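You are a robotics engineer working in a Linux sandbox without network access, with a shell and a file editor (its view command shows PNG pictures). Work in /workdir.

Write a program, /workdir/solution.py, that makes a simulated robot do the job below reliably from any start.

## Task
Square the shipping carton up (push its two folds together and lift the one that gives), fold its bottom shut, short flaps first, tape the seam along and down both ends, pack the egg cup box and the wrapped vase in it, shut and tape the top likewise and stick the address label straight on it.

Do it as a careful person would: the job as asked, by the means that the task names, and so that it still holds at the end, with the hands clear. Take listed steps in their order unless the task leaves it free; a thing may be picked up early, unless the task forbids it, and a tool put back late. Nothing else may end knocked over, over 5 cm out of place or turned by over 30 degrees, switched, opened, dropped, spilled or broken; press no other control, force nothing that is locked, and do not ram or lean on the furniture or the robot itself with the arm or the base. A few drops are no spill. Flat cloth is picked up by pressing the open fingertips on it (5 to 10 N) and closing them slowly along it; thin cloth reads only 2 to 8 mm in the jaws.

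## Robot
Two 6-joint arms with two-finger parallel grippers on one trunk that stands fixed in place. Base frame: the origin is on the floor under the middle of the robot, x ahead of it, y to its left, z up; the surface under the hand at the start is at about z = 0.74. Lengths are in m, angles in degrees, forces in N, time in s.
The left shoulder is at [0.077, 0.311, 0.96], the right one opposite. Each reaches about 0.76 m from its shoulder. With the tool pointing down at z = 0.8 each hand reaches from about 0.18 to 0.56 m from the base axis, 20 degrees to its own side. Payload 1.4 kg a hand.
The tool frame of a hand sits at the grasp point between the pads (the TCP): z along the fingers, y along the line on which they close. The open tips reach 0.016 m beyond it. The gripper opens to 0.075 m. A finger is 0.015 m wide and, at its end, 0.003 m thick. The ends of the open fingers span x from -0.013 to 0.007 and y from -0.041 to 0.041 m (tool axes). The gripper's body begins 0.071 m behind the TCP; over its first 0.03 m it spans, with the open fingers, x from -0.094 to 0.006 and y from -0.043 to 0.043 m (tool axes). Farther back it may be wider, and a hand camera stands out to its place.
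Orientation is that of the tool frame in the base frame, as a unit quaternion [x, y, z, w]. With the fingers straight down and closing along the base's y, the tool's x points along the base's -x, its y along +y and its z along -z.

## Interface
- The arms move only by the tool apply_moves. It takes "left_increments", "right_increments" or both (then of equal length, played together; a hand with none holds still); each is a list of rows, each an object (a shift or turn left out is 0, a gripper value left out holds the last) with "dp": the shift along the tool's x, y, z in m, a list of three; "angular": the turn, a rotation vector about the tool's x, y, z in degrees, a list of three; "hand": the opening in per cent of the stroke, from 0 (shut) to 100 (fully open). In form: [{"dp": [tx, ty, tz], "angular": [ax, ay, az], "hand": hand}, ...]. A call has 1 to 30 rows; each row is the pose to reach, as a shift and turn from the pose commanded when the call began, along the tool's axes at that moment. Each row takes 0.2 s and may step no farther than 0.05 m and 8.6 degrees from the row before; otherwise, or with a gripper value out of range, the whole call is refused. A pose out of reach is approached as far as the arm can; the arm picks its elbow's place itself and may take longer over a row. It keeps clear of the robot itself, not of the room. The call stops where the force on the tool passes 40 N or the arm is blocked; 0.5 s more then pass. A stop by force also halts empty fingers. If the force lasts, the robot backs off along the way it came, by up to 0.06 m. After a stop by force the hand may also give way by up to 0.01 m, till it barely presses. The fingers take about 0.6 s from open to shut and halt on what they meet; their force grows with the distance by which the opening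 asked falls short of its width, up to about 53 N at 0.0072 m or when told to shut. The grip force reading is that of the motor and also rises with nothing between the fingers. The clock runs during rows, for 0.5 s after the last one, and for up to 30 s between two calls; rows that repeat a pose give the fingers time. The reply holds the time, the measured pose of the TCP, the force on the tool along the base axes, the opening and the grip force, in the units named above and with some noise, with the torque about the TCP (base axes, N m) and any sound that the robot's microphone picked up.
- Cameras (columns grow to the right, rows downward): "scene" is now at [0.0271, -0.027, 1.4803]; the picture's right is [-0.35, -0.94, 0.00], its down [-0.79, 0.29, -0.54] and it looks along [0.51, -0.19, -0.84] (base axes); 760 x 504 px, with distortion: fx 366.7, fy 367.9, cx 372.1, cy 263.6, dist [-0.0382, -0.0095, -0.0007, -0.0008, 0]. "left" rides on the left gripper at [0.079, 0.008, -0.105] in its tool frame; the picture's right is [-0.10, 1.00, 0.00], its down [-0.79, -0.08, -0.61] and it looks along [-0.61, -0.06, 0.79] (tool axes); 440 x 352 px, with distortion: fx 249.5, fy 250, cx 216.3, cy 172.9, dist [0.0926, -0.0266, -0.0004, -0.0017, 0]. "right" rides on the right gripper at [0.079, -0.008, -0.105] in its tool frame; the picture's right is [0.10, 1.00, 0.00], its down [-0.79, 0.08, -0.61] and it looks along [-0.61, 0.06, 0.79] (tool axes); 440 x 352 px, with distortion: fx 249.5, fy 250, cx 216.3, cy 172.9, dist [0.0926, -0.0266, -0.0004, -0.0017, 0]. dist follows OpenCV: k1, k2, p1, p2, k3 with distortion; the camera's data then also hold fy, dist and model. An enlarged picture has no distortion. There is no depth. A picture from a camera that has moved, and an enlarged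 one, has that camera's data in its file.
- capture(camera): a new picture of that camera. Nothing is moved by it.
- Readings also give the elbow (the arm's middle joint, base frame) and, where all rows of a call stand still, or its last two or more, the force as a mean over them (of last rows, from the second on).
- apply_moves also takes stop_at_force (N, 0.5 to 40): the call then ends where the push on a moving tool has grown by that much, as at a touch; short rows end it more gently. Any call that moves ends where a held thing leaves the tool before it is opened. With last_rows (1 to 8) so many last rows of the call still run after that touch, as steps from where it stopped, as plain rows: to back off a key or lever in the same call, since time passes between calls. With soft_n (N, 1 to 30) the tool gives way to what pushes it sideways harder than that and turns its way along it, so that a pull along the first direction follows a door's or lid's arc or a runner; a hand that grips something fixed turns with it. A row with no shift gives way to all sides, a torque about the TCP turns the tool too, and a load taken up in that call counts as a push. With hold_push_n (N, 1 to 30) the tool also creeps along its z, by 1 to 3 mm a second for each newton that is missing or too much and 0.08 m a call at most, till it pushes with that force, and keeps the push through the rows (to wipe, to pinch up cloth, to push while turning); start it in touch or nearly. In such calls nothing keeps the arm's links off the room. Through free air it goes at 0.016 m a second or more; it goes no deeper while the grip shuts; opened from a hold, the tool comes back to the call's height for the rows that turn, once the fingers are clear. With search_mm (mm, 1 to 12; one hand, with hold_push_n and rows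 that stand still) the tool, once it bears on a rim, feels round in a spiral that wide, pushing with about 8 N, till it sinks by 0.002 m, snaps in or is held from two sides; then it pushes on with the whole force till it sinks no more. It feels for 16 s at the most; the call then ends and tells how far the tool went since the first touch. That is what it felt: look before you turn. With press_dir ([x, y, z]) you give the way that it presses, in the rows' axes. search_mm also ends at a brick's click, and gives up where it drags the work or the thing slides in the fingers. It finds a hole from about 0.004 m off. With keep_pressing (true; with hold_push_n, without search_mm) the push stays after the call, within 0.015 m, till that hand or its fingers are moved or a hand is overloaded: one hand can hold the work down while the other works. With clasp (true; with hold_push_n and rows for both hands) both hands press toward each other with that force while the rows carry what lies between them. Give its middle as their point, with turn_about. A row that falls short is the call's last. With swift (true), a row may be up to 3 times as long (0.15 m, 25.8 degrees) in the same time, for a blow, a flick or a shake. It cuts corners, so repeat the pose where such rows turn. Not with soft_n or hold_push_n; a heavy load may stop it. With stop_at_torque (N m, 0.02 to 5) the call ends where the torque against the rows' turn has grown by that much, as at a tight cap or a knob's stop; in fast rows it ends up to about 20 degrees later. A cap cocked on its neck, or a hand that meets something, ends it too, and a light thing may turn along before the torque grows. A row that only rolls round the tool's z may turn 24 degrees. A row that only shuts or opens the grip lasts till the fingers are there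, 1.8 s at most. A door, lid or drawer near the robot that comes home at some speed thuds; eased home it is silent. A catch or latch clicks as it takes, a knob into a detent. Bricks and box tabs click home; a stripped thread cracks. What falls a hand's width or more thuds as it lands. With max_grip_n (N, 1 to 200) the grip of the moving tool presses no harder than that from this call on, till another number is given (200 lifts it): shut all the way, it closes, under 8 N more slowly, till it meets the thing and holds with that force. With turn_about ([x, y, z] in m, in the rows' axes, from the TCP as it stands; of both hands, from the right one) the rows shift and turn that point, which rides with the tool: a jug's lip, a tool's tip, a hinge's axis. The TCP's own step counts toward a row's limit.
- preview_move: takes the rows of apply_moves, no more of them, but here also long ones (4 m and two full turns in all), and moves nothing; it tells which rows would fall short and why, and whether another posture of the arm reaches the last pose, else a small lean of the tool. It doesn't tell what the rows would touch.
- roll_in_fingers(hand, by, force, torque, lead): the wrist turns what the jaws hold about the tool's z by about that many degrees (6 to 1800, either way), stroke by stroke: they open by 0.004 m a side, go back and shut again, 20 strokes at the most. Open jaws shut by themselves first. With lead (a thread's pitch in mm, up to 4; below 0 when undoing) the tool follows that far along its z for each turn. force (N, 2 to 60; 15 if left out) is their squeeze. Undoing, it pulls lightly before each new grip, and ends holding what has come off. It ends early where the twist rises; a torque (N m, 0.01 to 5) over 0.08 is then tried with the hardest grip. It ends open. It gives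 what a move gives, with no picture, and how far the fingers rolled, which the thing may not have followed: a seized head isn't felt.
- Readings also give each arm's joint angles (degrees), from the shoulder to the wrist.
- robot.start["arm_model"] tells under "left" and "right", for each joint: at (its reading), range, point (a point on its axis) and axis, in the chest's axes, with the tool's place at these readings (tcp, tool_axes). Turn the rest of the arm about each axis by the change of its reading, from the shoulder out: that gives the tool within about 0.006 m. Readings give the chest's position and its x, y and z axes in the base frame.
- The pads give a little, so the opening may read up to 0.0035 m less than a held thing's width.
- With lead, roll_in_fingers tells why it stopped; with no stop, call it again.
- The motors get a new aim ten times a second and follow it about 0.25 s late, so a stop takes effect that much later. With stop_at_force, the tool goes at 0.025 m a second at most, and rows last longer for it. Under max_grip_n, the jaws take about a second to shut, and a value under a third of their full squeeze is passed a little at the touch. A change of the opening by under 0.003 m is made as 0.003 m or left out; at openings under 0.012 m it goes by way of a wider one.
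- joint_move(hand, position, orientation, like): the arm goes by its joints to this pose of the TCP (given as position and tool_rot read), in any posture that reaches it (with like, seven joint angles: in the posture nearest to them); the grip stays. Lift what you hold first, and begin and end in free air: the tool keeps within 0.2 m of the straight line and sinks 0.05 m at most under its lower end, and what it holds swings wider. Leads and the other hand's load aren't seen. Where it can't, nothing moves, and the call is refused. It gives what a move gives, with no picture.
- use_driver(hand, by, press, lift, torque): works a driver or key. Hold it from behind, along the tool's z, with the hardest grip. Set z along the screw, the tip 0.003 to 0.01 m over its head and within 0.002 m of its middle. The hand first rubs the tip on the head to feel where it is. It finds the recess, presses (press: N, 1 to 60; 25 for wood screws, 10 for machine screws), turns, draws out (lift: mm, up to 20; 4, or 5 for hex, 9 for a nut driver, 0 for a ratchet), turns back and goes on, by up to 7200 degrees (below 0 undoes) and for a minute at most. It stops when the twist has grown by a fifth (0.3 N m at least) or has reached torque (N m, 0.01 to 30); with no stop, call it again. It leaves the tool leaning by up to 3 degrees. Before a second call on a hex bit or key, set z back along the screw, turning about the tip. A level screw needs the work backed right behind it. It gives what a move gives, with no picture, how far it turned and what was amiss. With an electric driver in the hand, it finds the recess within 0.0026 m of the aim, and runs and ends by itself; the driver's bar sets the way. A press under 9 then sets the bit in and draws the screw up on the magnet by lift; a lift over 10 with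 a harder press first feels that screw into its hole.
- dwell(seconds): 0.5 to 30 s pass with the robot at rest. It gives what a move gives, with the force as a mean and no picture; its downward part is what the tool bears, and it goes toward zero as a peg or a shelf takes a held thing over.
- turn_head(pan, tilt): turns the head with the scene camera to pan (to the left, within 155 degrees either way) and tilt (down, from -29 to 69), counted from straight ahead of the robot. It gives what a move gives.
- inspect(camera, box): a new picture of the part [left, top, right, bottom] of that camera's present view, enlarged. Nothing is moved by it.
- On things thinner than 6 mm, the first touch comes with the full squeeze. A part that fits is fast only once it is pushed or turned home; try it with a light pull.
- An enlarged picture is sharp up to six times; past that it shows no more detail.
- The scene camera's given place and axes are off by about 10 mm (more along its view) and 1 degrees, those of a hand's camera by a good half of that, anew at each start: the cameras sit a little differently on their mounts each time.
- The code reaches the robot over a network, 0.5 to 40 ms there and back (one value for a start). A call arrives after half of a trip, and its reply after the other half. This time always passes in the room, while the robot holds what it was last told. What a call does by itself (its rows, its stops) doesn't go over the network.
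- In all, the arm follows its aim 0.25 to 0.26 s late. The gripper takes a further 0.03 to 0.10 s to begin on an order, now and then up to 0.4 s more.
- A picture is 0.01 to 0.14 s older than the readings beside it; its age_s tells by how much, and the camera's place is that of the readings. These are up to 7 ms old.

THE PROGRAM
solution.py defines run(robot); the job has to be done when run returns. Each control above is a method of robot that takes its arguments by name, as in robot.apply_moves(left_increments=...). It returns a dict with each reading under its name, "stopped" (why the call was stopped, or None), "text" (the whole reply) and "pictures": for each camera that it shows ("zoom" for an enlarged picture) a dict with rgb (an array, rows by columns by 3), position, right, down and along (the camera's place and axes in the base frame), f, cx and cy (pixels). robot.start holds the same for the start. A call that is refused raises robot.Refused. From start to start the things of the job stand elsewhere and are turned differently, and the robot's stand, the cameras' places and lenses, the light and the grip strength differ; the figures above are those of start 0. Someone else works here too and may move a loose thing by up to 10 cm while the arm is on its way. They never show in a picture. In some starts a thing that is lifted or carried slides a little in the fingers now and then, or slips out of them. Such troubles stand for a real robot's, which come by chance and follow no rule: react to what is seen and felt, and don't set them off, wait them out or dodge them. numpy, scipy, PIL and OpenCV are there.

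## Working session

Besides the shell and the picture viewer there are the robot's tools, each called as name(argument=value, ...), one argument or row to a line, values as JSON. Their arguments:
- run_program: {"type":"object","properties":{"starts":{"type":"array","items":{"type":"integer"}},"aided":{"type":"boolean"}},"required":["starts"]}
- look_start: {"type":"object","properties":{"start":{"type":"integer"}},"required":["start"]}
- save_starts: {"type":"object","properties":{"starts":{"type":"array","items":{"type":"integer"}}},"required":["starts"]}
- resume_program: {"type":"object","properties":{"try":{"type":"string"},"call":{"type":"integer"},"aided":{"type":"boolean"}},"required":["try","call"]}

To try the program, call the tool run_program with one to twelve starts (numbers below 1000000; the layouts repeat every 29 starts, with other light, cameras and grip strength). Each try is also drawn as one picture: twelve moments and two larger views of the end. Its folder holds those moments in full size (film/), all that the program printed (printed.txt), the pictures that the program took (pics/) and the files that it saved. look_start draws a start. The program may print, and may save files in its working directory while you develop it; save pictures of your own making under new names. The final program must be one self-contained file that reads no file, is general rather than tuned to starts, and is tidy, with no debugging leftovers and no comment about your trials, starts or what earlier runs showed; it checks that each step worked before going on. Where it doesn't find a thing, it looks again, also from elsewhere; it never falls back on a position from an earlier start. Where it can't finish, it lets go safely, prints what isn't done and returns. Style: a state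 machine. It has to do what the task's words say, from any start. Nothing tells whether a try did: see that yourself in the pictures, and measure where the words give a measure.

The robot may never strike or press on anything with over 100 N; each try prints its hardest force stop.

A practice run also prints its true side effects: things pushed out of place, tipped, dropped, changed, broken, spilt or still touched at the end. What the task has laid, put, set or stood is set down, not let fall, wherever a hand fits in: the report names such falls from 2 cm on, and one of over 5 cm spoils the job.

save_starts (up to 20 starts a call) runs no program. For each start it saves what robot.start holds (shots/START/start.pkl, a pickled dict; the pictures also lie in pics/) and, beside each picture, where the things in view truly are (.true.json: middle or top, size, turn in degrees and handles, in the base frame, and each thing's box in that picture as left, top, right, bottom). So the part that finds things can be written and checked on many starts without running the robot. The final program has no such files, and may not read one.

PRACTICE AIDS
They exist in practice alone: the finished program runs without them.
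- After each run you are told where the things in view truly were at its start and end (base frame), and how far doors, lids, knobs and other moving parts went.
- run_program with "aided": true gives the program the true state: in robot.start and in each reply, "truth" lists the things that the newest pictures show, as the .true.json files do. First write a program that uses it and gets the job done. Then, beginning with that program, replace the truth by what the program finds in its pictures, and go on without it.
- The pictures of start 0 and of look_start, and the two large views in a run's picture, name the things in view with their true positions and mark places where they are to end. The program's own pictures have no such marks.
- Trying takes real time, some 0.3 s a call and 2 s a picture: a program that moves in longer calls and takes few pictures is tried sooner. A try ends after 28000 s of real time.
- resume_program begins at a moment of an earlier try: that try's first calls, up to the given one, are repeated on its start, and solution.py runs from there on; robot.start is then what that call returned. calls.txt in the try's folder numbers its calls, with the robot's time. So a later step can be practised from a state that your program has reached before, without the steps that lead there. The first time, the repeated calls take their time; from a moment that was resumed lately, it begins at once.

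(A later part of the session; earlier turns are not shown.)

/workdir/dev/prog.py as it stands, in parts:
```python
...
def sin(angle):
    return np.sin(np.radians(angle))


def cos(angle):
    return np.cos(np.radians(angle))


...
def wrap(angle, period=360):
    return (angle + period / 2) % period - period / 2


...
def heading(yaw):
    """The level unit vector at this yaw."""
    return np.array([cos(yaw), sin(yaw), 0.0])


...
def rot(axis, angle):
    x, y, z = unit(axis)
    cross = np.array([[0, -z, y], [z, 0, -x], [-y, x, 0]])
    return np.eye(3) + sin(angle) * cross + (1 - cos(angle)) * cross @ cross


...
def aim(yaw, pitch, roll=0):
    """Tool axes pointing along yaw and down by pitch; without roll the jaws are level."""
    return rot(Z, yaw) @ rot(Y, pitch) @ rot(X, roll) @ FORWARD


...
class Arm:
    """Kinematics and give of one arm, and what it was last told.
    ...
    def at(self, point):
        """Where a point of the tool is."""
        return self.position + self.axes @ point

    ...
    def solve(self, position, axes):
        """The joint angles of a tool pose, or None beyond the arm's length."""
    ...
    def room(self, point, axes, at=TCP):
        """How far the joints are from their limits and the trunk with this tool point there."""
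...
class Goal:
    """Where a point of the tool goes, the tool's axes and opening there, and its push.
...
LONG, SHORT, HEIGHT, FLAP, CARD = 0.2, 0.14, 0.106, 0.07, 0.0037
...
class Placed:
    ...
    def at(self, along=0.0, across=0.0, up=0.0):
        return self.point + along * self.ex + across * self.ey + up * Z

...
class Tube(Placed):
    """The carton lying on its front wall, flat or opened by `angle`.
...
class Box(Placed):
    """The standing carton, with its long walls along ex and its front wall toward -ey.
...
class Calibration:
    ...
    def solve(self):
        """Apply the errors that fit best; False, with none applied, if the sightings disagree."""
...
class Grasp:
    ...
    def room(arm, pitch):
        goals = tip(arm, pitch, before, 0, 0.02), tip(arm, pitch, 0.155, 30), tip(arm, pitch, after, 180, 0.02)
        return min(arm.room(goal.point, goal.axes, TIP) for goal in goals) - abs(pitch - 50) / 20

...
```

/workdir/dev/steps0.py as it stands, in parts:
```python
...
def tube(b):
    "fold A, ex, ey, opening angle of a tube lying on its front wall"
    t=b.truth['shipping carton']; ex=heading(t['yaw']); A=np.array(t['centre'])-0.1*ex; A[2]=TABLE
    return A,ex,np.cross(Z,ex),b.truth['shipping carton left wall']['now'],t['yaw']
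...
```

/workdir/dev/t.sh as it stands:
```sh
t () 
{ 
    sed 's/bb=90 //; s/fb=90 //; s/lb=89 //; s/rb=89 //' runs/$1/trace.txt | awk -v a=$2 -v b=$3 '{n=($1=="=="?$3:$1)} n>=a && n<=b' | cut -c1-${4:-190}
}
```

```bash
cd /workdir; cat dev/src/48_eyes.py
```

```text
# ------------------------------------------------------------------------------ finding things

class Eyes:
    """Takes pictures and finds the things of the job in them."""

    TILT = 57
    PANS = (0, 20, -20)

    def __init__(self, rig):
        self.rig, self.pan, self.backdrop = rig, None, None
        self.lenses = {name: (shot["f"], shot["cx"], shot["cy"], *shot["rgb"].shape[1::-1])
                       for name, shot in rig.robot.start["pictures"].items()}
        self.mounts, self.grey = {name: np.zeros(6) for name in self.lenses}, None

    def picture(self, arm=None, box=None):
        """A picture from the head or from a hand, whose camera changes its exposure all the time."""
        camera = arm.name if arm else "scene"
        box = box or [0, 0, *self.lenses[camera][3:]]
        shot = self.rig.call("inspect", camera=camera, box=box)["pictures"]["zoom"]
        if self.grey is None:
            self.grey = table_grey(shot["rgb"])
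        picture = Picture(shot, table_grey(shot["rgb"]) if arm else self.grey, arm)
        picture.place(self.mounts[camera])
        if not arm:
            picture.hide(link for arm in self.rig.arms for link in arm.links())
        return picture

    def overview(self, pan=0):
        if pan != self.pan:
            self.rig.call("turn_head", pan=pan, tilt=self.TILT)
        picture = self.picture()
        self.pan, self.head = pan, picture.given
        return picture

    def look(self, point, size):
        """An enlarged picture from the head, `size` wide at the point."""
        f, cx, cy, width, height = self.lenses["scene"]
        x, y, z = (point - self.head[0]) @ self.head[1]
        half = min(size * f / z / width, 1) * np.array([width, height]) / 2
        middle = np.clip([cx + f * x / z, cy + f * y / z], half, [width, height] - half)
        return self.picture(box=[int(value) for value in (*(middle - half), *(middle + half))])

    def search(self, name, guesses, measure):
        """Try the guesses that an overview gives, turning the head if none of them holds."""
        for pan in self.PANS:
            for guess in itertools.islice(guesses(self.overview(pan)), 3):
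                found = measure(guess)
                if found:
                    if pan:
                        self.overview()
                    return found
        self.overview()
        raise Trouble(f"the {name} is not to be seen")

    @staticmethod
    def patches(picture, mask, high, length, width):
        """The patches on the table that are of about this size, the likeliest first."""
        def misfit(blob):
            return abs(np.log(max(blob.length, 1e-3) / length)) + abs(np.log(max(blob.width, 1e-3) / width))

        return sorted((blob for blob in picture.blobs(mask, TABLE + high)
                       if 0.1 < blob.centre[0] < 1 and abs(blob.centre[1]) < 0.8 and misfit(blob) < 1),
                      key=misfit)

    # The carton

    def card(self, picture):
        score = picture.coloured(BROWN)
        if self.backdrop and not picture.arm:
            score[picture.borrow(*self.backdrop)] = 0
        return score

    def note_backdrop(self, flat):
        """Remember what else is brown, so that it is not taken for the carton."""
        picture = self.overview()
        other = (picture.coloured(BROWN) > 0) > cv2.dilate(picture.outline(flat.shape()), disc(4))
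        self.backdrop = picture.matrix, cv2.dilate(other.astype(np.uint8), disc(3))

    def measure_tube(self, guess, free=True):
        picture = self.look(guess.centre + 0.04 * Z, 0.7)
        score, fits = self.card(picture), []
        for angle in (guess.angle, 2, 45, 85) if free else (guess.angle,):
            fits.append(picture.fit(score, lambda *values: Tube(*values).shape(),
                                    (*guess.point[:2], guess.yaw, angle), (0.03, 0.03, 10, 15 if free else 0.1)))
        fit = max(fits, key=lambda fit: fit.fill - fit.spill - (not -10 < fit.values[3] < 130))
        if fit.fill < 0.9 or fit.spill > 0.15 or not -10 < fit.values[3] < 130:
            return None
        tube = Tube(*fit.values)
        return tube if free else self.right_way_round(picture, tube)

    @staticmethod
    def right_way_round(picture, flat):
        """The slits between the flaps of a flat carton show which fold is which."""
        def slit(along):
            across = np.r_[np.linspace(-0.11, -0.065, 12), np.linspace(0.065, 0.11, 12)]
            values = picture.sample(picture.value, np.array(
                [[flat.at(along + step, side, 0.011) for side in across]
                 for step in np.linspace(-0.01, 0.01, 21)]))
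            return np.mean(1 - values.min(0) / np.median(values, axis=0))

        if slit(SHORT) > slit(LONG):
            return flat
        return Tube(*flat.at(LONG + SHORT)[:2], wrap(flat.yaw + 180))

    def find_flat(self):
        def guesses(picture):
            for blob in self.patches(picture, self.card(picture) > 0, 0.007, 0.345, 0.25):
                yield Tube(*(blob.centre - 0.17 * heading(blob.yaw))[:2], blob.yaw)

        return self.search("flat carton", guesses, lambda guess: self.measure_tube(guess, free=False))

    def find_tube(self, guess):
        """The lying carton, however far it is open."""
        def guesses(picture):
            for blob in self.patches(picture, self.card(picture) > 0, 0.05, 0.33, 0.3):
                yield Tube(*(guess.point + blob.centre - guess.centre)[:2], guess.yaw, guess.angle)

        return self.measure_tube(guess) or self.search("carton", guesses, self.measure_tube)

    def measure_box(self, guess):
        def box(x, y, yaw, skew, *flaps):
            return Box(x, y, yaw, guess.high, skew, flaps)

        picture = self.look(guess.at(up=0.11), 0.62)
        score = self.card(picture)
        if min(guess.flaps) > 65:
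            others = self.paper(picture, guess.point) > 0
        else:
            others = self.shaded(picture, EGG_BOX) | self.shaded(picture, VASE)
        score[others & (picture.outline(guess.shape()) > 0)] = 0
        fit = picture.fit(score, lambda *values: box(*values, guess.skew, *guess.flaps).shape(),
                          (*guess.point[:2], guess.yaw), (0.03, 0.03, 15))
        fit = picture.fit(score, lambda *values: box(*values).shape(),
                          (*fit.values, guess.skew, *guess.flaps), (0.006, 0.006, 4, 3, 14, 14, 14, 14))
        return box(*fit.values) if fit.fill > 0.8 and fit.spill < 0.15 else None

    def find_box(self, guess):
        def guesses(picture):
            for blob in self.patches(picture, self.card(picture) > 0, guess.high / 2, 0.26, 0.22)[:1]:
                for turn in (0, 45, -45):
                    yield Box(*blob.centre[:2], guess.yaw + turn, guess.high, guess.skew, guess.flaps)

        return self.measure_box(guess) or self.search("standing carton", guesses, self.measure_box)

    # The wares, the label and the tape gun

    @staticmethod
    def wrapping(picture, ware):
        """Where the ware's colour is; in glare, pink keeps a blush and mint turns white."""
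        washed = ramp(picture.blush / 9 - 1) * (-0.5 if ware == VASE else 1)
        score = np.where(picture.glare, washed, picture.coloured(ware.colour))
        if ware == VASE:
            score[(picture.coloured(BROWN) > -0.5) | picture.dazzled()] = 0
        return score

    @staticmethod
    def shaded(picture, ware):
        return picture.coloured(ware.colour._replace(value=0.25)) > 0

    def item_guesses(self, picture, ware):
        mask = (self.wrapping(picture, ware) > 0) & ((picture.coloured(MINT) > -1) | (ware != VASE))
        mask = cv2.morphologyEx(mask.astype(np.uint8), cv2.MORPH_OPEN, disc(2))
        if ware == VASE:
            band = (picture.coloured(BROWN) > -0.5) & (cv2.dilate(mask, disc(0.028 * picture.table_scale())) > 0)
            mask = cv2.morphologyEx(mask | band, cv2.MORPH_CLOSE, disc(2))
        for blob in self.patches(picture, mask, 0.025, ware.size[0] + 0.01, ware.size[1] + 0.015):
            yield Item(ware, *blob.centre[:2], blob.yaw)

    def measure_item(self, guess, picture=None):
        ware = guess.ware
        picture = picture or self.look(guess.centre, 0.35)
        score = self.wrapping(picture, ware)
        fit = max((picture.fit(score, lambda *values: Item(ware, *values).shape(),
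                               (*guess.point[:2], guess.yaw + turn), (0.015, 0.015, 20), prior=3)
                   for turn in (0, 60, -60)), key=lambda fit: fit.fill - fit.spill)
        return Item(ware, *fit.values) if fit.fill > 0.72 and fit.spill < 0.2 else None

    def find_item(self, ware):
        return self.search(ware.name, lambda picture: self.item_guesses(picture, ware), self.measure_item)

    def item_under(self, arm, guess):
        """The item as the camera of a hand above it sees it, or None."""
        picture = self.picture(arm)
        for guess in itertools.chain([guess], self.item_guesses(picture, guess.ware)):
            found = self.measure_item(guess, picture)
            if found:
                return found
        return None

    def look_in(self, box):
        """A picture of the carton, and the mask of its mouth when it is open."""
        picture = self.look(box.at(up=0.08), 0.4)
        mouth = cuboid(box.at(up=Box.ON_BOTTOM + FLAP), rot(Z, box.yaw), (LONG, SHORT, 0))
        return picture, picture.outline([mouth]) > 0

    def stands_open(self, box):
        """Whether the head looks into the carton's shade, not onto a shut end."""
        picture, mouth = self.look_in(box)
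        return np.median(picture.value[mouth]) < 0.78

    def shows_inside(self, ware, box):
        """Whether this ware is seen in the shade of the open carton."""
        picture, mouth = self.look_in(box)
        area = (mouth & self.shaded(picture, ware)).sum() / picture.scale(box.at(up=0.05)) ** 2
        return area > 0.07 * ware.size[0] * ware.size[1]

    def tape_depth(self, box):
        """How far down the carton's near end the tape reaches."""
        depths, edge = np.arange(0.014, 0.062, 0.002), box.at(-LONG / 2 - 0.002, 0, box.high)
        picture = self.look(edge - 0.04 * Z, 0.3)
        left, middle, right = picture.sample(picture.saturation, np.array(
            [[[edge + (across + step) * box.ey - depth * Z for step in np.linspace(-0.01, 0.01, 9)]
              for depth in depths] for across in (0.046, 0, -0.046)])).mean(2)
        return min(depths[middle - (left + right) / 2 < 0.1], default=depths[-1])

    @staticmethod
    def paper(picture, point):
        score = np.maximum(picture.white(), picture.coloured(RED))
        return cv2.morphologyEx(score, cv2.MORPH_CLOSE, disc(0.007 * picture.scale(point)))

    def measure_label(self, guess):
        picture, high = self.look(guess.centre, 0.3), guess.centre[2] - TABLE
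        fit = picture.fit(self.paper(picture, guess.centre), lambda *values: Label(*values, high).shape(),
                          (*guess.point[:2], guess.yaw), (0.015, 0.015, 10), prior=3)
        if fit.fill < 0.88 or fit.spill > 0.2:
            return None
        label = Label(*fit.values, high)
        near, far = picture.sample(picture.coloured(RED), np.array(
            [[label.at(along, across, high) for across in np.linspace(-0.032, 0.032, 17)]
             for along in (-0.05, 0.05)])).mean(1)
        return label if far > near else Label(*label.point[:2], wrap(label.yaw + 180), high)

    def find_label(self):
        def guesses(picture):
            mask = self.paper(picture, np.array([0.45, 0, TABLE])) > 0
            dark = (picture.value < 0.6).astype(np.uint8)
            framed = cv2.morphologyEx(dark, cv2.MORPH_CLOSE, disc(0.15 * picture.table_scale())) > 0
            for blob in self.patches(picture, (mask | picture.glare) & framed, Label.ON_FEEDER,
                                     Label.LENGTH, Label.WIDTH):
                yield Label(*blob.centre[:2], blob.yaw)

        return self.search("label", guesses, self.measure_label)

    def label_under(self, arm, label):
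        """Whether the hand's camera still shows the label there, by its band: the hand shades the white."""
        picture = self.picture(arm)
        red = cv2.morphologyEx(picture.coloured(RED), cv2.MORPH_CLOSE, disc(0.004 * picture.scale(label.centre)))
        fit = picture.fit(red, lambda *values: Label(*values).band(), (*label.point[:2], label.yaw),
                          (0.01, 0.01, 5), prior=3)
        return fit.fill > 0.55 and Label(*fit.values).near(label, 0.025, 10)

    def label_in_hand(self, arm, roll):
        """How the hand, rolled by `roll`, holds the label, or None if it is not seen there."""
        middle = arm.at(TIP + 0.04 * Z)
        picture = self.look(middle, 0.28)
        fit = picture.fit(self.paper(picture, middle), lambda *values: HeldLabel(roll, *values).shape(arm),
                          (0, HeldLabel.DEEP, 0, 10), (0.008, 0.005, 5, 10), prior=3)
        return HeldLabel(roll, *fit.values) if fit.fill > 0.6 and fit.spill < 0.4 else None

    def measure_gun(self, guess, picture=None):
        picture = picture or self.look(guess.at(0.05, 0, 0.04), 0.5)
        fit = picture.fit(picture.coloured(RED), lambda *values: Gun(*values).shape(),
                          (*guess.point[:2], guess.yaw), (0.015, 0.015, 8), prior=3)
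        return Gun(*fit.values) if fit.fill > 0.8 and fit.spill < 0.25 else None

    def find_gun(self):
        def guesses(picture):
            score = picture.coloured(RED)
            for hub in self.patches(picture, score > 0, Gun.MIDDLE + 0.025, 0.076, 0.076):
                yield max((Gun(*hub.centre[:2], yaw) for yaw in range(-180, 180, 6)),
                          key=lambda gun: (score * picture.outline(gun.shape())).sum())

        return self.search("tape gun", guesses, self.measure_gun)

    def gun_in_hand(self, arm, guess):
        """How the hand holds the tape gun, or None if it is not seen there."""
        picture = self.look(arm.at(guess.origin / 2), 0.45)
        fit = max((picture.fit(picture.coloured(VIVID_RED), lambda *values: HeldGun(*values).shape(arm),
                               np.add(guess.values, (0, 0, swing)), (0.015, 0.005, 6), prior=10)
                   for swing in (0, -8, 8)), key=lambda fit: fit.fill - fit.spill)
        return HeldGun(*fit.values) if fit.fill > 0.4 and fit.spill < 0.25 else None


class Calibration:
    """Works out how the cameras sit on their mounts and how far the arms are off their readings.

    It uses the rim of the flat carton as all three cameras see it, and the shut fingertips.
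    """

    SPREADS = np.r_[0.01, 0.01, 0.015, 1, 1, 1, 0.03, 0.03, 5,
                    np.tile([0.005, 0.005, 0.007, 0.6, 0.6, 0.6,
                             0.2, 0.3, 0.5, 3, 2, 2.5, 0.003, 0.003, 0.0015], 2)]
    # Points on the rim of the upper face (along, across, up), and the way out from each.
    RIM, OUT = np.array(
        [[(along, side * 0.123, 0.0074 + min(along, SHORT) * sin(2)), side * Y]
         for side in (-1, 1) for along in np.linspace(0.02, 0.32, 10)]
        + [[(0.17 + side * (0.172 if abs(across) < 0.05 else 0.168), across, 0.01 + side * 0.0025), side * X]
           for side in (-1, 1) for across in (-0.11, -0.09, -0.07, -0.03, 0, 0.03, 0.07, 0.09, 0.11)]
    ).transpose(1, 0, 2)

    def __init__(self, eyes, flat):
        self.eyes, self.guess, self.views, self.rims, self.tips = eyes, flat, [], [], []

    def add_carton(self, picture):
        card = self.eyes.card(picture)
        face = (card > 0) & (picture.outline(self.guess.shape()) > 0)
        if face.any():
            lit = ramp(10 * picture.value / np.median(picture.value[face]) - 7.5)
            self.views.append((picture, np.where(picture.hidden, 0, np.minimum(card, lit))))

    def add_tip(self, picture, arm):
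        offset = finger_offset(picture, arm)
        if offset is not None:
            self.tips.append((picture, arm, arm.reading, picture.project(arm.at(TIP)) + offset))

    def trace(self, picture, score, reach):
        """Which points of the rim show within this reach of their place, and at which pixels."""
        axes, steps = rot(Z, self.flat.yaw), np.arange(-reach, reach, 0.0005)
        lines = self.flat.point + (self.RIM[:, None] + steps[:, None] * self.OUT[:, None]) @ axes.T
        found = {}
        for index, profile in enumerate(picture.sample(score, lines)):
            edge = np.argmax(np.cumsum(profile))
            if (12 <= edge < len(steps) - 12 and profile[edge - 12:edge - 5].min() > 0.5
                    and profile[edge + 6:edge + 13].max() < -0.5):
                found[index] = picture.project(lines[index, edge:edge + 2].mean(0))
        return picture, list(found), np.reshape(list(found.values()), (-1, 2))

    def apply(self, steps):
        """Set these errors, and give how far the sightings are then off, in millimetres."""
        values, mounts = steps * self.SPREADS, self.eyes.mounts
        mounts["scene"] = values[:6]
        for arm, own in zip(self.eyes.rig.arms, values[9:].reshape(2, -1)):
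            mounts[arm.name] = own[:6]
            arm.calibrate(own[6:12], own[12:])
        for picture in {sighting[0] for sighting in self.views + self.tips}:
            picture.place(mounts[picture.arm.name if picture.arm else "scene"])
        self.flat = Tube(*(values[6:9] + (*self.guess.point[:2], self.guess.yaw)))
        misses = [[]]
        for picture, indices, pixels in self.rims:
            seen = picture.on_plane(pixels, TABLE + self.RIM[indices, 2:]) - self.flat.point
            misses.append(((seen @ rot(Z, self.flat.yaw) - self.RIM[indices]) * self.OUT[indices]).sum(1))
        for picture, arm, reading, pixel in self.tips:
            position, axes = arm.true_pose(reading)
            tip = position + axes @ TIP
            misses.append((picture.project(tip) - pixel) / picture.scale(tip))
        return 1000 * np.concatenate(misses)

    def solve(self):
        """Apply the errors that fit best; False, with none applied, if the sightings disagree."""
        def residuals(steps):
            misses = self.apply(steps)
            return np.r_[misses / (1 + (misses / 2) ** 2) ** 0.3, steps]

        steps = none = np.zeros(len(self.SPREADS))
        self.apply(steps)
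        for reach in (0.06, 0.02, 0.012):
            self.rims = [self.trace(picture, score, reach) for picture, score in self.views]
            steps = least_squares(residuals, steps, diff_step=1e-4, ftol=1e-4).x
            misses = np.abs(self.apply(steps))
        good = (sum(len(indices) > 12 for _, indices, _ in self.rims) >= 3 and len(self.tips) >= 4
                and np.percentile(misses, 80) < 3)
        if not good:
            self.apply(none)
        return good
```

```bash
cd /workdir; cat > tmp/su.py <<'EOF'
import sys; sys.path.insert(0,'dev')
from prog import *
arm=Arm('right')
def path(tube,to,yawoff=135,dx=0.018):
    start = tube.at(LONG / 2 + SHORT * cos(tube.angle) + dx, -0.105)
    end = to.at(dx, SHORT / 2 + 0.001)
    def tipped(angle, bend, up=0.0):
        turn = wrap(to.yaw - tube.yaw) * angle / 90
        point = start + (end - start) * angle / 90 + (0.269 * sin(32.1 + angle) + up) * Z
        return Goal(point, rot(-heading(tube.yaw + turn), angle + bend) @ aim(tube.yaw + turn + yawoff, 0, -90))
    gs=[tipped(0,22,0.006)]+[tipped(a,max(12,22-a/3)) for a in (10,20,30,45,60,75,90)]+[tipped(90,0,-0.003)]
    last=gs[-1]; gs.append(Goal(last.point-0.07*last.axes[:,2],last.axes))
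    for g in gs:
        q=arm.solve(g.point,g.axes)
        print(np.round(g.point,3), None if q is None else np.round(q), round(arm.room(g.point,g.axes)))
for to in (Box(0.4,0,-90,0.179),Box(0.385,0,-90,0.179),Box(0.39,-0.02,-90,.179)):
    print(to.point); path(Tube(0.433,0.129,-88,92),to)
EOF
python3 tmp/su.py; for r in runs/13[478]_*; do grep -h "stand_up:163[89]" $r/trace.txt | head -1 | cut -c1-90; done | head -40
```

```text
[0.4  0.   0.74]
[0.332 0.012 0.889] [ 58.  21. 156. -71.  -9. -72.] 14
[0.347 0.009 0.92 ] [ 54.   7. 151. -48.  -3. -68.] 24
[0.363 0.006 0.952] [ 50.  -1. 142. -28.   3. -65.] 33
[0.378 0.002 0.978] [ 45.  -3. 133. -11.   8. -62.] 38
[ 0.402 -0.003  1.002] [ 39.   2. 113.  14.  19. -57.] 33
[ 0.425 -0.008  1.009] [ 33.  13.  93.  34.  29. -55.] 36
[ 0.448 -0.013  0.997] [ 28.  28.  71.  54.  38. -54.] 34
[ 0.471 -0.018  0.968] [ 24.  50.  42.  76.  45. -56.] 12
[ 0.471 -0.018  0.965] [ 25.  36.  67.  55.  40. -56.] 33
[ 0.471 -0.067  1.014] [ 20.  34.  58.  70.  42. -63.] 18
[0.385 0.    0.74 ]
[0.332 0.012 0.889] [ 58.  21. 156. -71.  -9. -72.] 14
[0.346 0.009 0.92 ] [ 54.   7. 151. -48.  -3. -68.] 24
[0.36  0.006 0.952] [ 50.  -1. 143. -28.   2. -64.] 32
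[0.373 0.002 0.978] [ 46.  -3. 133. -11.   8. -62.] 38
[ 0.394 -0.003  1.002] [ 39.   1. 114.  13.  18. -57.] 34
[ 0.415 -0.008  1.009] [ 34.  11.  95.  33.  28. -54.] 35
[ 0.435 -0.013  0.997] [ 29.  25.  76.  52.  37. -54.] 36
[ 0.456 -0.018  0.968] [ 25.  44.  52.  71.  45. -55.] 17
[ 0.456 -0.018  0.965] [ 26.  32.  73.  52.  39. -55.] 36
[ 0.456 -0.067  1.014] [ 20.  29.  65.  67.  42. -62.] 21
[ 0.39 -0.02  0.74]
[0.332 0.012 0.889] [ 58.  21. 156. -71.  -9. -72.] 14
[0.346 0.007 0.92 ] [ 54.   7. 151. -48.  -3. -68.] 24
[0.361 0.001 0.952] [ 49.  -2. 143. -28.   3. -65.] 32
[ 0.375 -0.004  0.978] [ 45.  -4. 134. -11.   9. -62.] 39
[ 0.397 -0.013  1.002] [ 38.   0. 115.  14.  20. -58.] 35
[ 0.418 -0.021  1.009] [ 31.  11.  96.  34.  30. -56.] 38
[ 0.44  -0.03   0.997] [ 26.  25.  76.  53.  38. -56.] 35
[ 0.461 -0.038  0.968] [ 22.  44.  52.  74.  45. -58.] 14
[ 0.461 -0.038  0.965] [ 24.  32.  73.  54.  40. -58.] 34
[ 0.461 -0.087  1.014] [ 17.  30.  64.  70.  42. -66.] 18
183 stand_up:1638 | r [0.466,-0.017,0.97] d[-5,1,5] r2 F[2,0,3] w2.9
162 stand_up:1638 | r [0.466,-0.017,0.97] d[-5,1,5] r2 F[1,1,3] w2.9
178 stand_up:1638 | r [0.47,-0.016,0.98] d[-1,2,15] r2 F[2,-2,5] w3.0
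174 stand_up:1638 | r [0.465,-0.019,0.979] d[-6,-1,14] r1 F[2,-1,4] w3.1
194 stand_up:1638 | r [0.469,-0.015,0.976] d[-2,3,11] r2 F[1,0,3] w2.9
161 stand_up:1638 | r [0.467,-0.018,0.971] d[-4,0,6] r2 F[2,0,2] w2.9
166 stand_up:1638 | r [0.462,-0.017,0.97] d[-9,1,5] r2 F[2,1,1] w3.0
183 stand_up:1638 | r [0.467,-0.018,0.975] d[-4,0,10] r1 F[2,0,1] w2.9
206 stand_up:1638 | r [0.464,-0.019,0.971] d[-7,-1,6] r2 F[2,0,1] w2.9
181 stand_up:1638 | r [0.464,-0.019,0.966] d[-7,-1,1] r2 F[2,0,1] w2.9
189 stand_up:1638 | r [0.468,-0.016,0.978] d[-3,2,13] r2 F[1,-1,4] w2.9
```

```bash
cd /workdir; . dev/t.sh; cat runs/138_start2912/printed.txt | cut -c1-200 | head -30; t 138_start2912 205 330 200 | grep -v "swivel\|swing"; cat dev/src/60_flaps.py
```

```text
Trouble while trying to move the wares out of the way: the egg cup box is not where it was laid.
  ~ 457 heard: snap
Trouble while trying to fold the long flaps: the standing carton is not to be seen.
  ! 675 right hand out of reach, approached as far as the arm can: row 4 (row 4: the arm would meet the robot's body; short by 0.008 m and 0.0 degrees)
Trouble while trying to fold the long flaps: the right arm is in the robot's own way.
Trouble while trying to fold the long flaps: the left fingers missed the flap.
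Trouble while trying to fold the long flaps: the left fingers missed the flap.
Trouble while trying to fold the long flaps: the left fingers missed the flap.
Could not fold the long flaps.
 SURVEY@0 CLEAR@39 CLEAR@67 CLEAR@92 DRAW_IN@113 OPEN_UP@143 SQUARE@164 SQUARE@192 STAND_UP@195 FOLD_SHORT@212 FOLD_LONG@247 FOLD_LONG@287 REACH_GUN@331 REACH_GUN@345 REACH_GUN@359 REACH_GUN@372 TAKE_
205 stand_up:1635 | r [0.48,-0.018,0.972] d[9,0,4] r3 F[-3,-2,-1] w2.9
206 stand_up:1638 | r [0.464,-0.019,0.971] d[-7,-1,6] r2 F[2,0,1] w2.9
207 stand_up:1639 | r [0.473,-0.019,0.967] d[2,-1,2] r1 F[0,0,0] w38.0
208 stand_up:1640 | r [0.476,-0.068,1.013] d[5,-1,-2] r1 F[0,0,0] w38.0
209 stand_up:1641 | r [0.33,-0.357,1.0] d[0,3,0] r1 F[1,0,0] w38.0
210 find_box ([0.393, -0.001], -90) skew -1 flaps [-0.0, -1.0, -2.0, -3.0] err [-1.0, 2.0] -0.9 lw=88 front [0.322, -0.003, 0.864] -89/90
== FOLD_SHORT 212
213 find_box ([0.393, -0.002], -90) skew -1 flaps [-0.0, -1.0, -2.0, -3.0] err [-1.0, 2.0] -0.8 lw=88 front [0.322, -0.003, 0.864] -89/90
225 find_box ([0.407, 0.006], -90) skew -1 flaps [-0.0, -1.0, -1.0, -3.0] err [-2.0, 2.0] -0.6 lw=88 front [0.337, 0.005, 0.864] -89/90
226 fold_short_flaps:1668 | l [0.398,0.161,0.996] d[-5,2,-8] r3 F[-2,1,-1] w0.0 | r [0.411,-0.151,0.999] d[-1,-3,-5] r1 F[-1,0,-1] w0.0
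227 fold_short_flaps:1669 | l [0.397,0.128,0.956] d[-7,-1,-8] r2 F[0,1,0] w0.0 | r [0.406,-0.119,0.959] d[-5,-1,-5] r2 F[1,0,1] w0.0
228 fold_short_flaps:1670 | l [0.401,0.139,0.973] d[1,0,-3] r0 F[0,0,-1] w0.0 | r [0.41,-0.129,0.978] d[3,0,2] r1 F[1,0,1] w0.0
229 fold_short_flaps:1670 | l [0.402,0.141,0.978] d[2,2,2] r1 F[0,0,-2] w0.0 | r [0.41,-0.129,0.977] d[2,-1,1] r1 F[2,0,1] w0.0
230 fold_short_flaps:1671 | l [0.406,0.114,0.971] d[2,4,7] r1 F[-2,1,0] w0.0 | r [0.412,-0.101,0.964] d[0,-3,0] r1 F[0,-1,1] w0.0
231 fold_short_flaps:1672 | l [0.408,0.106,0.962] d[4,4,-2] r1 F[-1,3,0] w0.0 | r [0.409,-0.094,0.96] d[-2,-4,-4] r1 F[-2,-2,0] w0.0
232 fold_short_flaps:1672 | l [0.403,0.1,0.96] d[-1,6,-2] r2 F[-1,5,1] w0.0 | r [0.412,-0.088,0.96] d[1,-5,-2] r1 F[-2,-5,0] w0.0
233 fold_short_flaps:1672 | l [0.401,0.087,0.958] d[-2,1,-2] r1 F[-2,5,-1] w0.0 | r [0.41,-0.075,0.958] d[-1,0,-2] r0 F[-2,-4,0] w0.0
234 fold_short_flaps:1672 | l [0.402,0.076,0.95] d[-2,-1,-3] r1 F[-3,5,0] w0.0 | r [0.411,-0.067,0.953] d[-1,-2,0] r0 F[-2,-5,2] w0.0
235 fold_short_flaps:1672 | l [0.402,0.071,0.946] d[-1,3,1] r1 F[-4,6,2] w0.0 | r [0.411,-0.057,0.944] d[-1,1,-1] r0 F[-2,-5,2] w0.0
236 fold_short_flaps:1672 | l [0.403,0.064,0.933] d[-1,1,-1] r1 F[-2,4,3] w0.0 | r [0.411,-0.052,0.936] d[0,0,2] r0 F[-2,-4,2] w0.0
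237 fold_short_flaps:1672 | l [0.403,0.062,0.924] d[0,1,1] r0 F[-1,4,3] w0.0 | r [0.412,-0.047,0.924] d[0,2,1] r1 F[-1,-1,4] w0.0
238 fold_short_flaps:1672 | l [0.404,0.059,0.914] d[1,-2,3] r1 F[0,2,5] w0.0 | r [0.412,-0.047,0.914] d[1,3,3] r1 F[0,-1,6] w0.0
239 fold_short_flaps:1672 | l [0.41,0.057,0.901] d[6,-7,1] r2 F[-1,-1,3] w0.0 | r [0.413,-0.051,0.902] d[1,2,2] r1 F[1,1,5] w0.0
240 fold_short_flaps:1672 | l [0.401,0.069,0.887] d[-2,-2,-3] r0 F[3,-3,4] w0.0 | r [0.411,-0.058,0.888] d[0,1,-2] r0 F[0,2,3] w0.0
241 fold_short_flaps:1672 | l [0.403,0.079,0.883] d[0,-1,1] r1 F[2,-4,1] w0.0 | r [0.408,-0.071,0.877] d[-4,-2,-5] r2 F[2,4,1] w0.0
242 fold_short_flaps:1672 | l [0.404,0.08,0.883] d[1,0,1] r1 F[2,-3,2] w0.0 | r [0.408,-0.071,0.877] d[-4,-3,-6] r1 F[1,4,0] w0.0
244 fold_short_flaps:1679 | l [0.407,0.132,1.023] d[3,2,-2] r1 F[-1,0,-1] w0.0 | r [0.415,-0.12,1.025] d[4,-1,0] r1 F[0,0,-1] w0.0
245 fold_short_flaps:1680 | l [0.331,0.359,1.002] d[1,-1,2] r1 F[1,0,1] w0.0 | r [0.331,-0.361,1.002] d[1,-1,2] r1 F[1,0,0] w0.0
== FOLD_LONG 247
248 find_box ([0.407, 0.006], -90) skew -1 flaps [90.0, 90.0, 1.0, -3.0] err [-2.0, 2.0] -0.7 lb=90 lw=89 rb=91 front [0.336, 0.005, 0.864] -90/90
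261 find_box ([0.442, -0.003], -24) skew -3 flaps [92.0, 92.0, -1.0, -3.0] err [-2.0, 1.0] -0.6 lb=90 lw=87 rb=91 front [0.413, -0.068, 0.864] -23/90
262 fold_long_flaps:1713 | l [0.489,0.107,1.017] d[0,3,-5] r1 F[-2,-1,-2] w0.0 | r [0.39,-0.109,1.016] d[-5,0,-6] r2 F[0,0,1] w0.0
263 fold_long_flaps:1714 | l [0.478,0.091,0.963] d[-5,0,-5] r1 F[0,1,1] w0.0 | r [0.398,-0.099,0.962] d[-3,-3,-6] r2 F[0,-1,0] w0.0
264 fold_long_flaps:1715 | l [0.48,0.103,0.978] d[1,0,0] r0 F[-1,0,-1] w0.0 | r [0.391,-0.1,0.977] d[1,1,0] r0 F[1,1,1] w0.0
265 fold_long_flaps:1716 | l [0.481,0.077,0.967] d[3,0,-1] r0 F[2,0,1] w0.0 | r [0.407,-0.082,0.967] d[0,0,-1] r0 F[-2,-2,-1] w0.0
266 fold_long_flaps:1716 | l [0.475,0.069,0.961] d[2,1,-7] r1 F[2,0,1] w0.0 | r [0.41,-0.074,0.967] d[-1,-1,-1] r0 F[-1,-2,-1] w0.0
267 fold_long_flaps:1717 | l [0.47,0.063,0.963] d[0,3,-5] r1 F[4,2,1] w0.0 | r [0.415,-0.065,0.969] d[1,1,1] r0 F[-3,-4,0] w0.0
268 fold_long_flaps:1717 | l [0.47,0.063,0.964] d[0,2,-4] r1 F[3,2,-1] w0.0 | r [0.415,-0.065,0.969] d[1,0,1] r0 F[-4,-4,0] w0.0
269 fold_long_flaps:1717 | l [0.466,0.056,0.963] d[0,7,-4] r1 F[5,5,0] w0.0 | r [0.419,-0.056,0.967] d[-1,-2,0] r1 F[-4,-6,2] w0.0
270 fold_long_flaps:1717 | l [0.465,0.054,0.964] d[0,5,-3] r1 F[1,6,-1] w0.0 | r [0.419,-0.056,0.967] d[-1,-2,0] r1 F[-3,-6,2] w0.0
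271 fold_long_flaps:1717 | l [0.461,0.045,0.961] d[0,7,-1] r2 F[4,8,3] w0.0 | r [0.423,-0.047,0.96] d[-2,-3,-2] r1 F[-4,-7,4] w0.0
272 fold_long_flaps:1717 | l [0.459,0.041,0.959] d[-1,3,-3] r1 F[4,7,1] w0.0 | r [0.423,-0.046,0.959] d[-1,-2,-3] r1 F[-4,-6,4] w0.0
273 fold_long_flaps:1717 | l [0.458,0.032,0.957] d[2,2,4] r0 F[0,9,6] w0.0 | r [0.426,-0.041,0.947] d[-2,-7,-6] r2 F[-2,-6,4] w0.0
274 fold_long_flaps:1717 | l [0.457,0.029,0.956] d[1,-1,3] r0 F[0,9,5] w0.0 | r [0.427,-0.041,0.947] d[-2,-6,-6] r2 F[-2,-7,3] w0.0
275 fold_long_flaps:1717 | l [0.453,0.02,0.945] d[-1,-4,2] r1 F[0,7,7] w0.0 | r [0.429,-0.034,0.937] d[-2,-5,-6] r2 F[-3,-5,4] w0.0
276 fold_long_flaps:1717 | l [0.453,0.02,0.944] d[-1,-4,1] r1 F[1,6,7] w0.0 | r [0.43,-0.027,0.943] d[0,2,0] r0 F[-2,-5,2] w0.0
277 fold_long_flaps:1717 | l [0.452,0.017,0.939] d[-1,-5,6] r2 F[0,4,8] w0.0 | r [0.431,-0.014,0.939] d[0,13,6] r3 F[0,-2,4] w0.0
278 fold_long_flaps:1717 | l [0.452,0.015,0.938] d[-1,-7,5] r2 F[0,2,8] w0.0 | r [0.434,-0.012,0.942] d[2,15,9] r4 F[0,2,4] w0.0
279 fold_long_flaps:1717 | l [0.453,0.015,0.935] d[0,-6,11] r2 F[-1,2,10] w0.0 | r [0.434,-0.014,0.939] d[2,13,15] r4 F[-6,2,10] w0.0
280 fold_long_flaps:1717 | l [0.472,0.027,0.929] d[19,6,5] r5 F[1,2,11] w0.0 | r [0.434,-0.014,0.938] d[2,12,14] r3 F[-4,2,12] w0.0
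281 fold_long_flaps:1719 | l [0.476,0.034,0.925] d[24,13,3] r6 F[1,3,11] w0.0 | r [0.433,-0.015,0.937] d[2,12,15] r3 F[-7,1,16] w0.0
283 fold_long_flaps:1723 | l [0.493,0.106,1.012] d[3,2,0] r0 F[-3,-1,0] w0.0 | r [0.396,-0.109,1.018] d[1,1,6] r1 F[1,1,1] w0.0
284 fold_long_flaps:1724 | l [0.332,0.358,1.002] d[2,-2,2] r1 F[1,1,0] w0.0 | r [0.33,-0.362,1.002] d[0,-2,2] r1 F[0,-1,-2] w0.0
285 find_box ([0.432, -0.025], -21) skew 1 flaps [91.0, 91.0, 35.0, 43.0] err [-1.0, 2.0] -0.6 bb=42 fb=35 lb=90 lw=91 rb=91 front [0.41, -0.094, 0.864] -20/90
== FOLD_LONG 287
288 find_box ([0.433, -0.025], -21) skew 1 flaps [93.0, 91.0, 35.0, 43.0] err [-1.0, 2.0] -0.6 bb=42 fb=35 lb=90 lw=91 rb=91 front [0.41, -0.094, 0.864] -20/90
303 find_box ([0.448, -0.004], -23) skew 1 flaps [93.0, 92.0, 35.0, 43.0] err [-1.0, 2.0] -0.6 bb=42 fb=35 lb=90 lw=91 rb=91 front [0.424, -0.073, 0.864] -22/90
304 fold_long_flaps:1713 | l [0.495,0.107,1.014] d[0,3,-8] r1 F[-4,-1,-1] w0.0 | r [0.4,-0.113,1.019] d[-2,-1,-3] r1 F[1,0,2] w0.0
305 fold_long_flaps:1714 | l [0.484,0.092,0.964] d[-4,3,-4] r2 F[0,0,0] w0.0 | r [0.403,-0.102,0.955] d[-5,-4,-13] r3 F[0,0,1] w0.0
306 fold_long_flaps:1715 | l [0.489,0.102,0.978] d[4,1,1] r1 F[0,0,0] w0.0 | r [0.398,-0.104,0.98] d[2,0,3] r1 F[0,0,0] w0.0
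307 fold_long_flaps:1715 | l [0.486,0.101,0.976] d[2,-1,-1] r0 F[1,0,1] w0.0 | r [0.398,-0.103,0.981] d[2,0,4] r1 F[0,0,0] w0.0
308 fold_long_flaps:1715 | r [0.396,-0.104,0.976] d[-1,0,-1] r0 F[-2,0,0] w0.0
309 fold_long_flaps:1716 | l [0.482,0.075,0.962] d[-1,-1,-6] r1 F[2,-1,0] w0.0 | r [0.411,-0.085,0.968] d[-3,-1,0] r1 F[-1,0,-1] w0.0
310 fold_long_flaps:1716 | l [0.479,0.065,0.965] d[0,-1,-3] r0 F[3,0,0] w0.0 | r [0.417,-0.075,0.968] d[-1,0,0] r0 F[-1,-1,0] w0.0
311 fold_long_flaps:1717 | l [0.468,0.05,0.964] d[-8,-9,-4] r2 F[2,0,0] w0.0 | r [0.422,-0.057,0.975] d[1,11,7] r3 F[-1,-1,-1] w0.0
312 fold_long_flaps:1717 | l [0.473,0.055,0.97] d[-2,-4,2] r1 F[2,-1,1] w0.0 | r [0.423,-0.062,0.973] d[2,6,5] r2 F[-1,0,0] w0.0
313 fold_long_flaps:1717 | l [0.459,0.044,0.962] d[-12,-4,-5] r3 F[2,0,1] w0.0 | r [0.423,-0.054,0.962] d[-3,3,-5] r2 F[-1,-1,0] w0.0
314 fold_long_flaps:1717 | l [0.465,0.046,0.963] d[-6,-2,-4] r2 F[0,0,-1] w0.0 | r [0.424,-0.054,0.964] d[-2,3,-3] r1 F[0,-1,0] w0.0
315 fold_long_flaps:1717 | l [0.464,0.041,0.957] d[-2,4,-5] r1 F[2,1,1] w0.0 | r [0.426,-0.051,0.952] d[-5,-6,-10] r2 F[-2,-1,0] w0.0
316 fold_long_flaps:1717 | l [0.464,0.038,0.958] d[-2,1,-4] r1 F[1,0,0] w0.0 | r [0.428,-0.047,0.958] d[-3,-2,-4] r1 F[-1,-1,-1] w0.0
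317 fold_long_flaps:1717 | l [0.464,0.033,0.954] d[2,5,1] r1 F[1,1,3] w0.0 | r [0.433,-0.039,0.95] d[-1,-2,-3] r1 F[-1,-2,2] w0.0
318 fold_long_flaps:1717 | l [0.464,0.031,0.952] d[1,3,-1] r1 F[0,1,3] w0.0 | r [0.434,-0.039,0.951] d[-1,-3,-2] r1 F[-1,-1,1] w0.0
319 fold_long_flaps:1717 | l [0.462,0.028,0.947] d[2,6,4] r1 F[0,2,5] w0.0 | r [0.435,-0.033,0.94] d[-2,-2,-3] r0 F[-3,-3,4] w0.0
320 fold_long_flaps:1717 | l [0.463,0.025,0.943] d[3,3,0] r1 F[0,4,5] w0.0 | r [0.436,-0.033,0.94] d[-1,-2,-3] r1 F[-4,-3,3] w0.0
321 fold_long_flaps:1717 | l [0.463,0.023,0.937] d[4,3,4] r1 F[0,3,6] w0.0 | r [0.437,-0.031,0.933] d[-1,-2,0] r1 F[-4,-3,7] w0.0
322 fold_long_flaps:1717 | l [0.466,0.017,0.938] d[7,-3,5] r2 F[1,0,5] w0.0 | r [0.439,-0.03,0.932] d[1,-1,-1] r1 F[-2,-2,5] w0.0
323 fold_long_flaps:1717 | l [0.465,0.017,0.928] d[6,-2,4] r1 F[0,0,7] w0.0 | r [0.443,-0.027,0.929] d[5,2,5] r2 F[-1,-1,6] w0.0
324 fold_long_flaps:1717 | l [0.46,0.016,0.927] d[2,-3,3] r1 F[0,0,6] w0.0 | r [0.441,-0.028,0.926] d[3,0,2] r1 F[0,0,6] w0.0
325 fold_long_flaps:1719 | l [0.462,0.016,0.926] d[3,-3,4] r2 F[0,0,9] w0.0 | r [0.44,-0.03,0.921] d[1,-2,-1] r0 F[0,0,6] w0.0
327 fold_long_flaps:1723 | l [0.499,0.106,1.009] d[4,3,-3] r1 F[-2,0,-1] w0.0 | r [0.404,-0.112,1.018] d[2,0,6] r1 F[2,1,1] w0.0
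328 fold_long_flaps:1724 | l [0.333,0.359,1.003] d[3,-1,3] r1 F[1,1,1] w0.0 | r [0.331,-0.362,1.001] d[1,-2,1] r1 F[1,1,-1] w0.0
329 find_box ([0.451, -0.004], -23) skew 1 flaps [91.0, 90.0, 53.0, 54.0] err [-1.0, 1.0] -0.5 bb=53 fb=53 lb=90 lw=90 rb=91 front [0.426, -0.072, 0.864] -22/90
# ------------------------------------------------------------------- skills: the standing carton

def fold_short_flaps(rig, box, hold):
    """Bend both short flaps far in, so that they spring back level; the lesser angle reached."""
    point = np.array([0.003, 0, 0.016])

    def hinge(arm):
        return box.at(-arm.side * LONG / 2, -arm.side * 0.004, box.high)

    def tips(angle, force=0.0, off=0.0, up=0.0):
        pitch, leg = np.interp(angle, (0, 90, 130), (40, 55, 60)), {}
        for arm in rig.arms:
            inward = arm.side * box.ex
            along, onto = sin(angle) * inward + cos(angle) * Z, cos(angle) * inward - sin(angle) * Z
            axes = frame(cos(14) * (cos(pitch) * inward - sin(pitch) * Z) + sin(14) * box.ey,
                         x=-sin(pitch) * inward - cos(pitch) * Z)
            leg[arm] = Goal(hinge(arm) + 0.045 * along - (0.004 + off) * onto + up * Z, axes, 0, force * onto, point)
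        return leg

    rig.fly(tips(0, 0, 0.05, 0.04))
    rig.move(tips(0, 0, 0.02))
    rig.settle(*rig.arms)
    rig.move(tips(0), speed=0.04)
    rig.track(*[tips(angle, force) for angle, force in (
        (10, 1), (20, 1.5), (30, 2), (45, 2), (60, 2.5), (75, 3), (90, 3), (105, 3), (120, 3.5), (135, 4),
        (150, 4.5), (150, 4.5))], speed=0.04)
    rig.wait(hold)
    reached = min(atan2(arm.side * (arm.at(point) - hinge(arm)) @ box.ex, (arm.at(point) - hinge(arm))[2]) % 360
                  for arm in rig.arms)
    rig.relax()
    rig.move(tips(130, 2), tips(110, 1), tips(90), tips(70, 0, 0.02), tips(30, 0, 0.05, 0.04), speed=0.08)
    rig.rest()
    return reached


def swivel(rig, box, to):
    """Pinch the upright back flap and slide the carton round till it stands as `to` does."""
    arm = rig.left

    def pinch(part, up=0.0, width=None):
        place = box.toward(to, part)
        return {arm: Goal(place.at(-0.03, SHORT / 2 + 0.0015, box.high + 0.05 + up), aim(place.yaw, 42), width)}

    rig.fly(pinch(0, 0.052, 0.053))
    rig.settle(arm)
    rig.track(pinch(0), speed=0.08)
    rig.settle(arm)
    rig.jaws(arm, 0, force=20)
    check_pinched(arm)
    rig.move(*[pinch(part) for part in np.linspace(0, 1, 7)[1:]], speed=0.08, turn=25)
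    rig.settle(arm)
    rig.jaws(arm, 0.045)
    rig.move(pinch(1, 0.055))
    rig.rest(arm)


def fold_long_flaps(rig, box, hold):
    """Fold both long flaps down on the short ones; how far above the hinges the higher tip stayed."""
    def tips(inward, up, force=0.0):
        angle = max(0, atan2(inward, up))
        return {arm: Goal(box.at(0, arm.side * (0.075 + 0.002 * cos(angle) - inward), box.high + 0.003 + up),
                          aim(box.yaw - 48 * arm.side, 35), 0,
                          -force * (arm.side * cos(angle) * box.ey + sin(angle) * Z), TIP) for arm in rig.arms}

    rig.fly(tips(-0.04, 0.1))
    rig.move(tips(-0.025, 0.046))
    rig.settle(*rig.arms)
    rig.track(tips(-0.01, 0.046), tips(0, 0.046), speed=0.04)
    rig.track(tips(0.008, 0.046, 3), tips(0.02, 0.045, 5), tips(0.032, 0.04, 5.5), tips(0.041, 0.031, 5.5),
              tips(0.047, 0.021, 5.5), tips(0.049, 0.011, 5.5), tips(0.049, 0.002, 6), tries=2, speed=0.04)
    rig.move(tips(0.049, 0, 8))
    rig.wait(hold)
    short = max(arm.at(TIP)[2] for arm in rig.arms) - TABLE - box.high
    rig.relax()
    rig.move(tips(0.046, 0.012, 2), tips(0.04, 0.03), tips(0.02, 0.06), tips(-0.04, 0.09), speed=0.08)
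    rig.rest()
    return short


def swing(rig, box, to, force):
    """Take the shut carton between two fingertips and slide it round till it stands as `to` does.

    The hands are rolled, so that their cameras pass over the label feeder.
    """
    def tips(part, off=0.0, press=0.0, up=0.0):
        place = box.toward(to, part)
        return {arm: Goal(place.at(0, arm.side * (0.0765 + off), box.high - 0.05 + up),
                          aim(place.yaw - 58 * arm.side, 45, -70 * arm.side), 0, -arm.side * press * place.ey, TIP)
                for arm in rig.arms}

    rig.fly(tips(0, 0.05, 0, 0.1))
    rig.move(tips(0, 0.025))
    rig.settle(*rig.arms)
    rig.move(tips(0), tips(0, 0, force), speed=0.04)
    rig.track(*[tips(part, 0, force) for part in (0.25, 0.5, 0.75, 1, 1)], speed=0.06, turn=20, bearing=True)
    rig.move(tips(1), tips(1, 0.025), speed=0.05)
    rig.relax()
    rig.move(tips(1, 0.05, 0, 0.1))
    rig.rest()


def turn_over(rig, box):
    """Lift the carton between two fingertips on its long walls and roll it onto its taped bottom."""
    def tip(arm, pitch, high, angle, off=0.0, force=0.0, lean=12):
        way = cos(pitch) * box.ex - sin(pitch) * Z
        return Goal(box.at(0, arm.side * (0.0745 + off), high),
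                    frame(sin(lean) * way - arm.side * cos(lean) * box.ey,
                          x=cos(325 - angle) * box.ex + sin(325 - angle) * Z),
                    0, force * (0.047 * Z - arm.side * box.ey), TIP)

    def room(arm, pitch):
        goals = tip(arm, pitch, before, 0, 0.02), tip(arm, pitch, 0.155, 30), tip(arm, pitch, after, 180, 0.02)
        return min(arm.room(goal.point, goal.axes, TIP) for goal in goals) - abs(pitch - 50) / 20

    def tips(*pose, **more):
        return {arm: tip(arm, pitch, *pose, **more) for arm, pitch in pitches.items()}

    before, after, force = 0.106, 0.075, 9.5
    pitches = {arm: max(range(20, 81, 5), key=lambda pitch: room(arm, pitch)) for arm in rig.arms}
    rig.fly(tips(0.2, 0, 0.05, lean=30))
    rig.move(tips(before + 0.02, 0, 0.025, lean=20), tips(before, 0, 0.015))
    rig.settle(*rig.arms)
    rig.move(tips(before, 0), tips(before, 0, 0, force), speed=0.04)
    rig.move(*[tips(high, angle, 0, force) for high, angle in (
        (0.13, 0), (0.155, 30), (0.155, 90), (0.15, 150), (0.125, 180), (after + 0.015, 180))], speed=0.06, turn=25)
    rig.move(tips(after - 0.002, 180, 0, force), tips(after, 180), tips(after, 180, 0.02), speed=0.04)
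    rig.relax()
    rig.move(tips(after + 0.04, 175, 0.03, lean=20), tips(0.2, 120, 0.05, lean=30))
    rig.rest()
```

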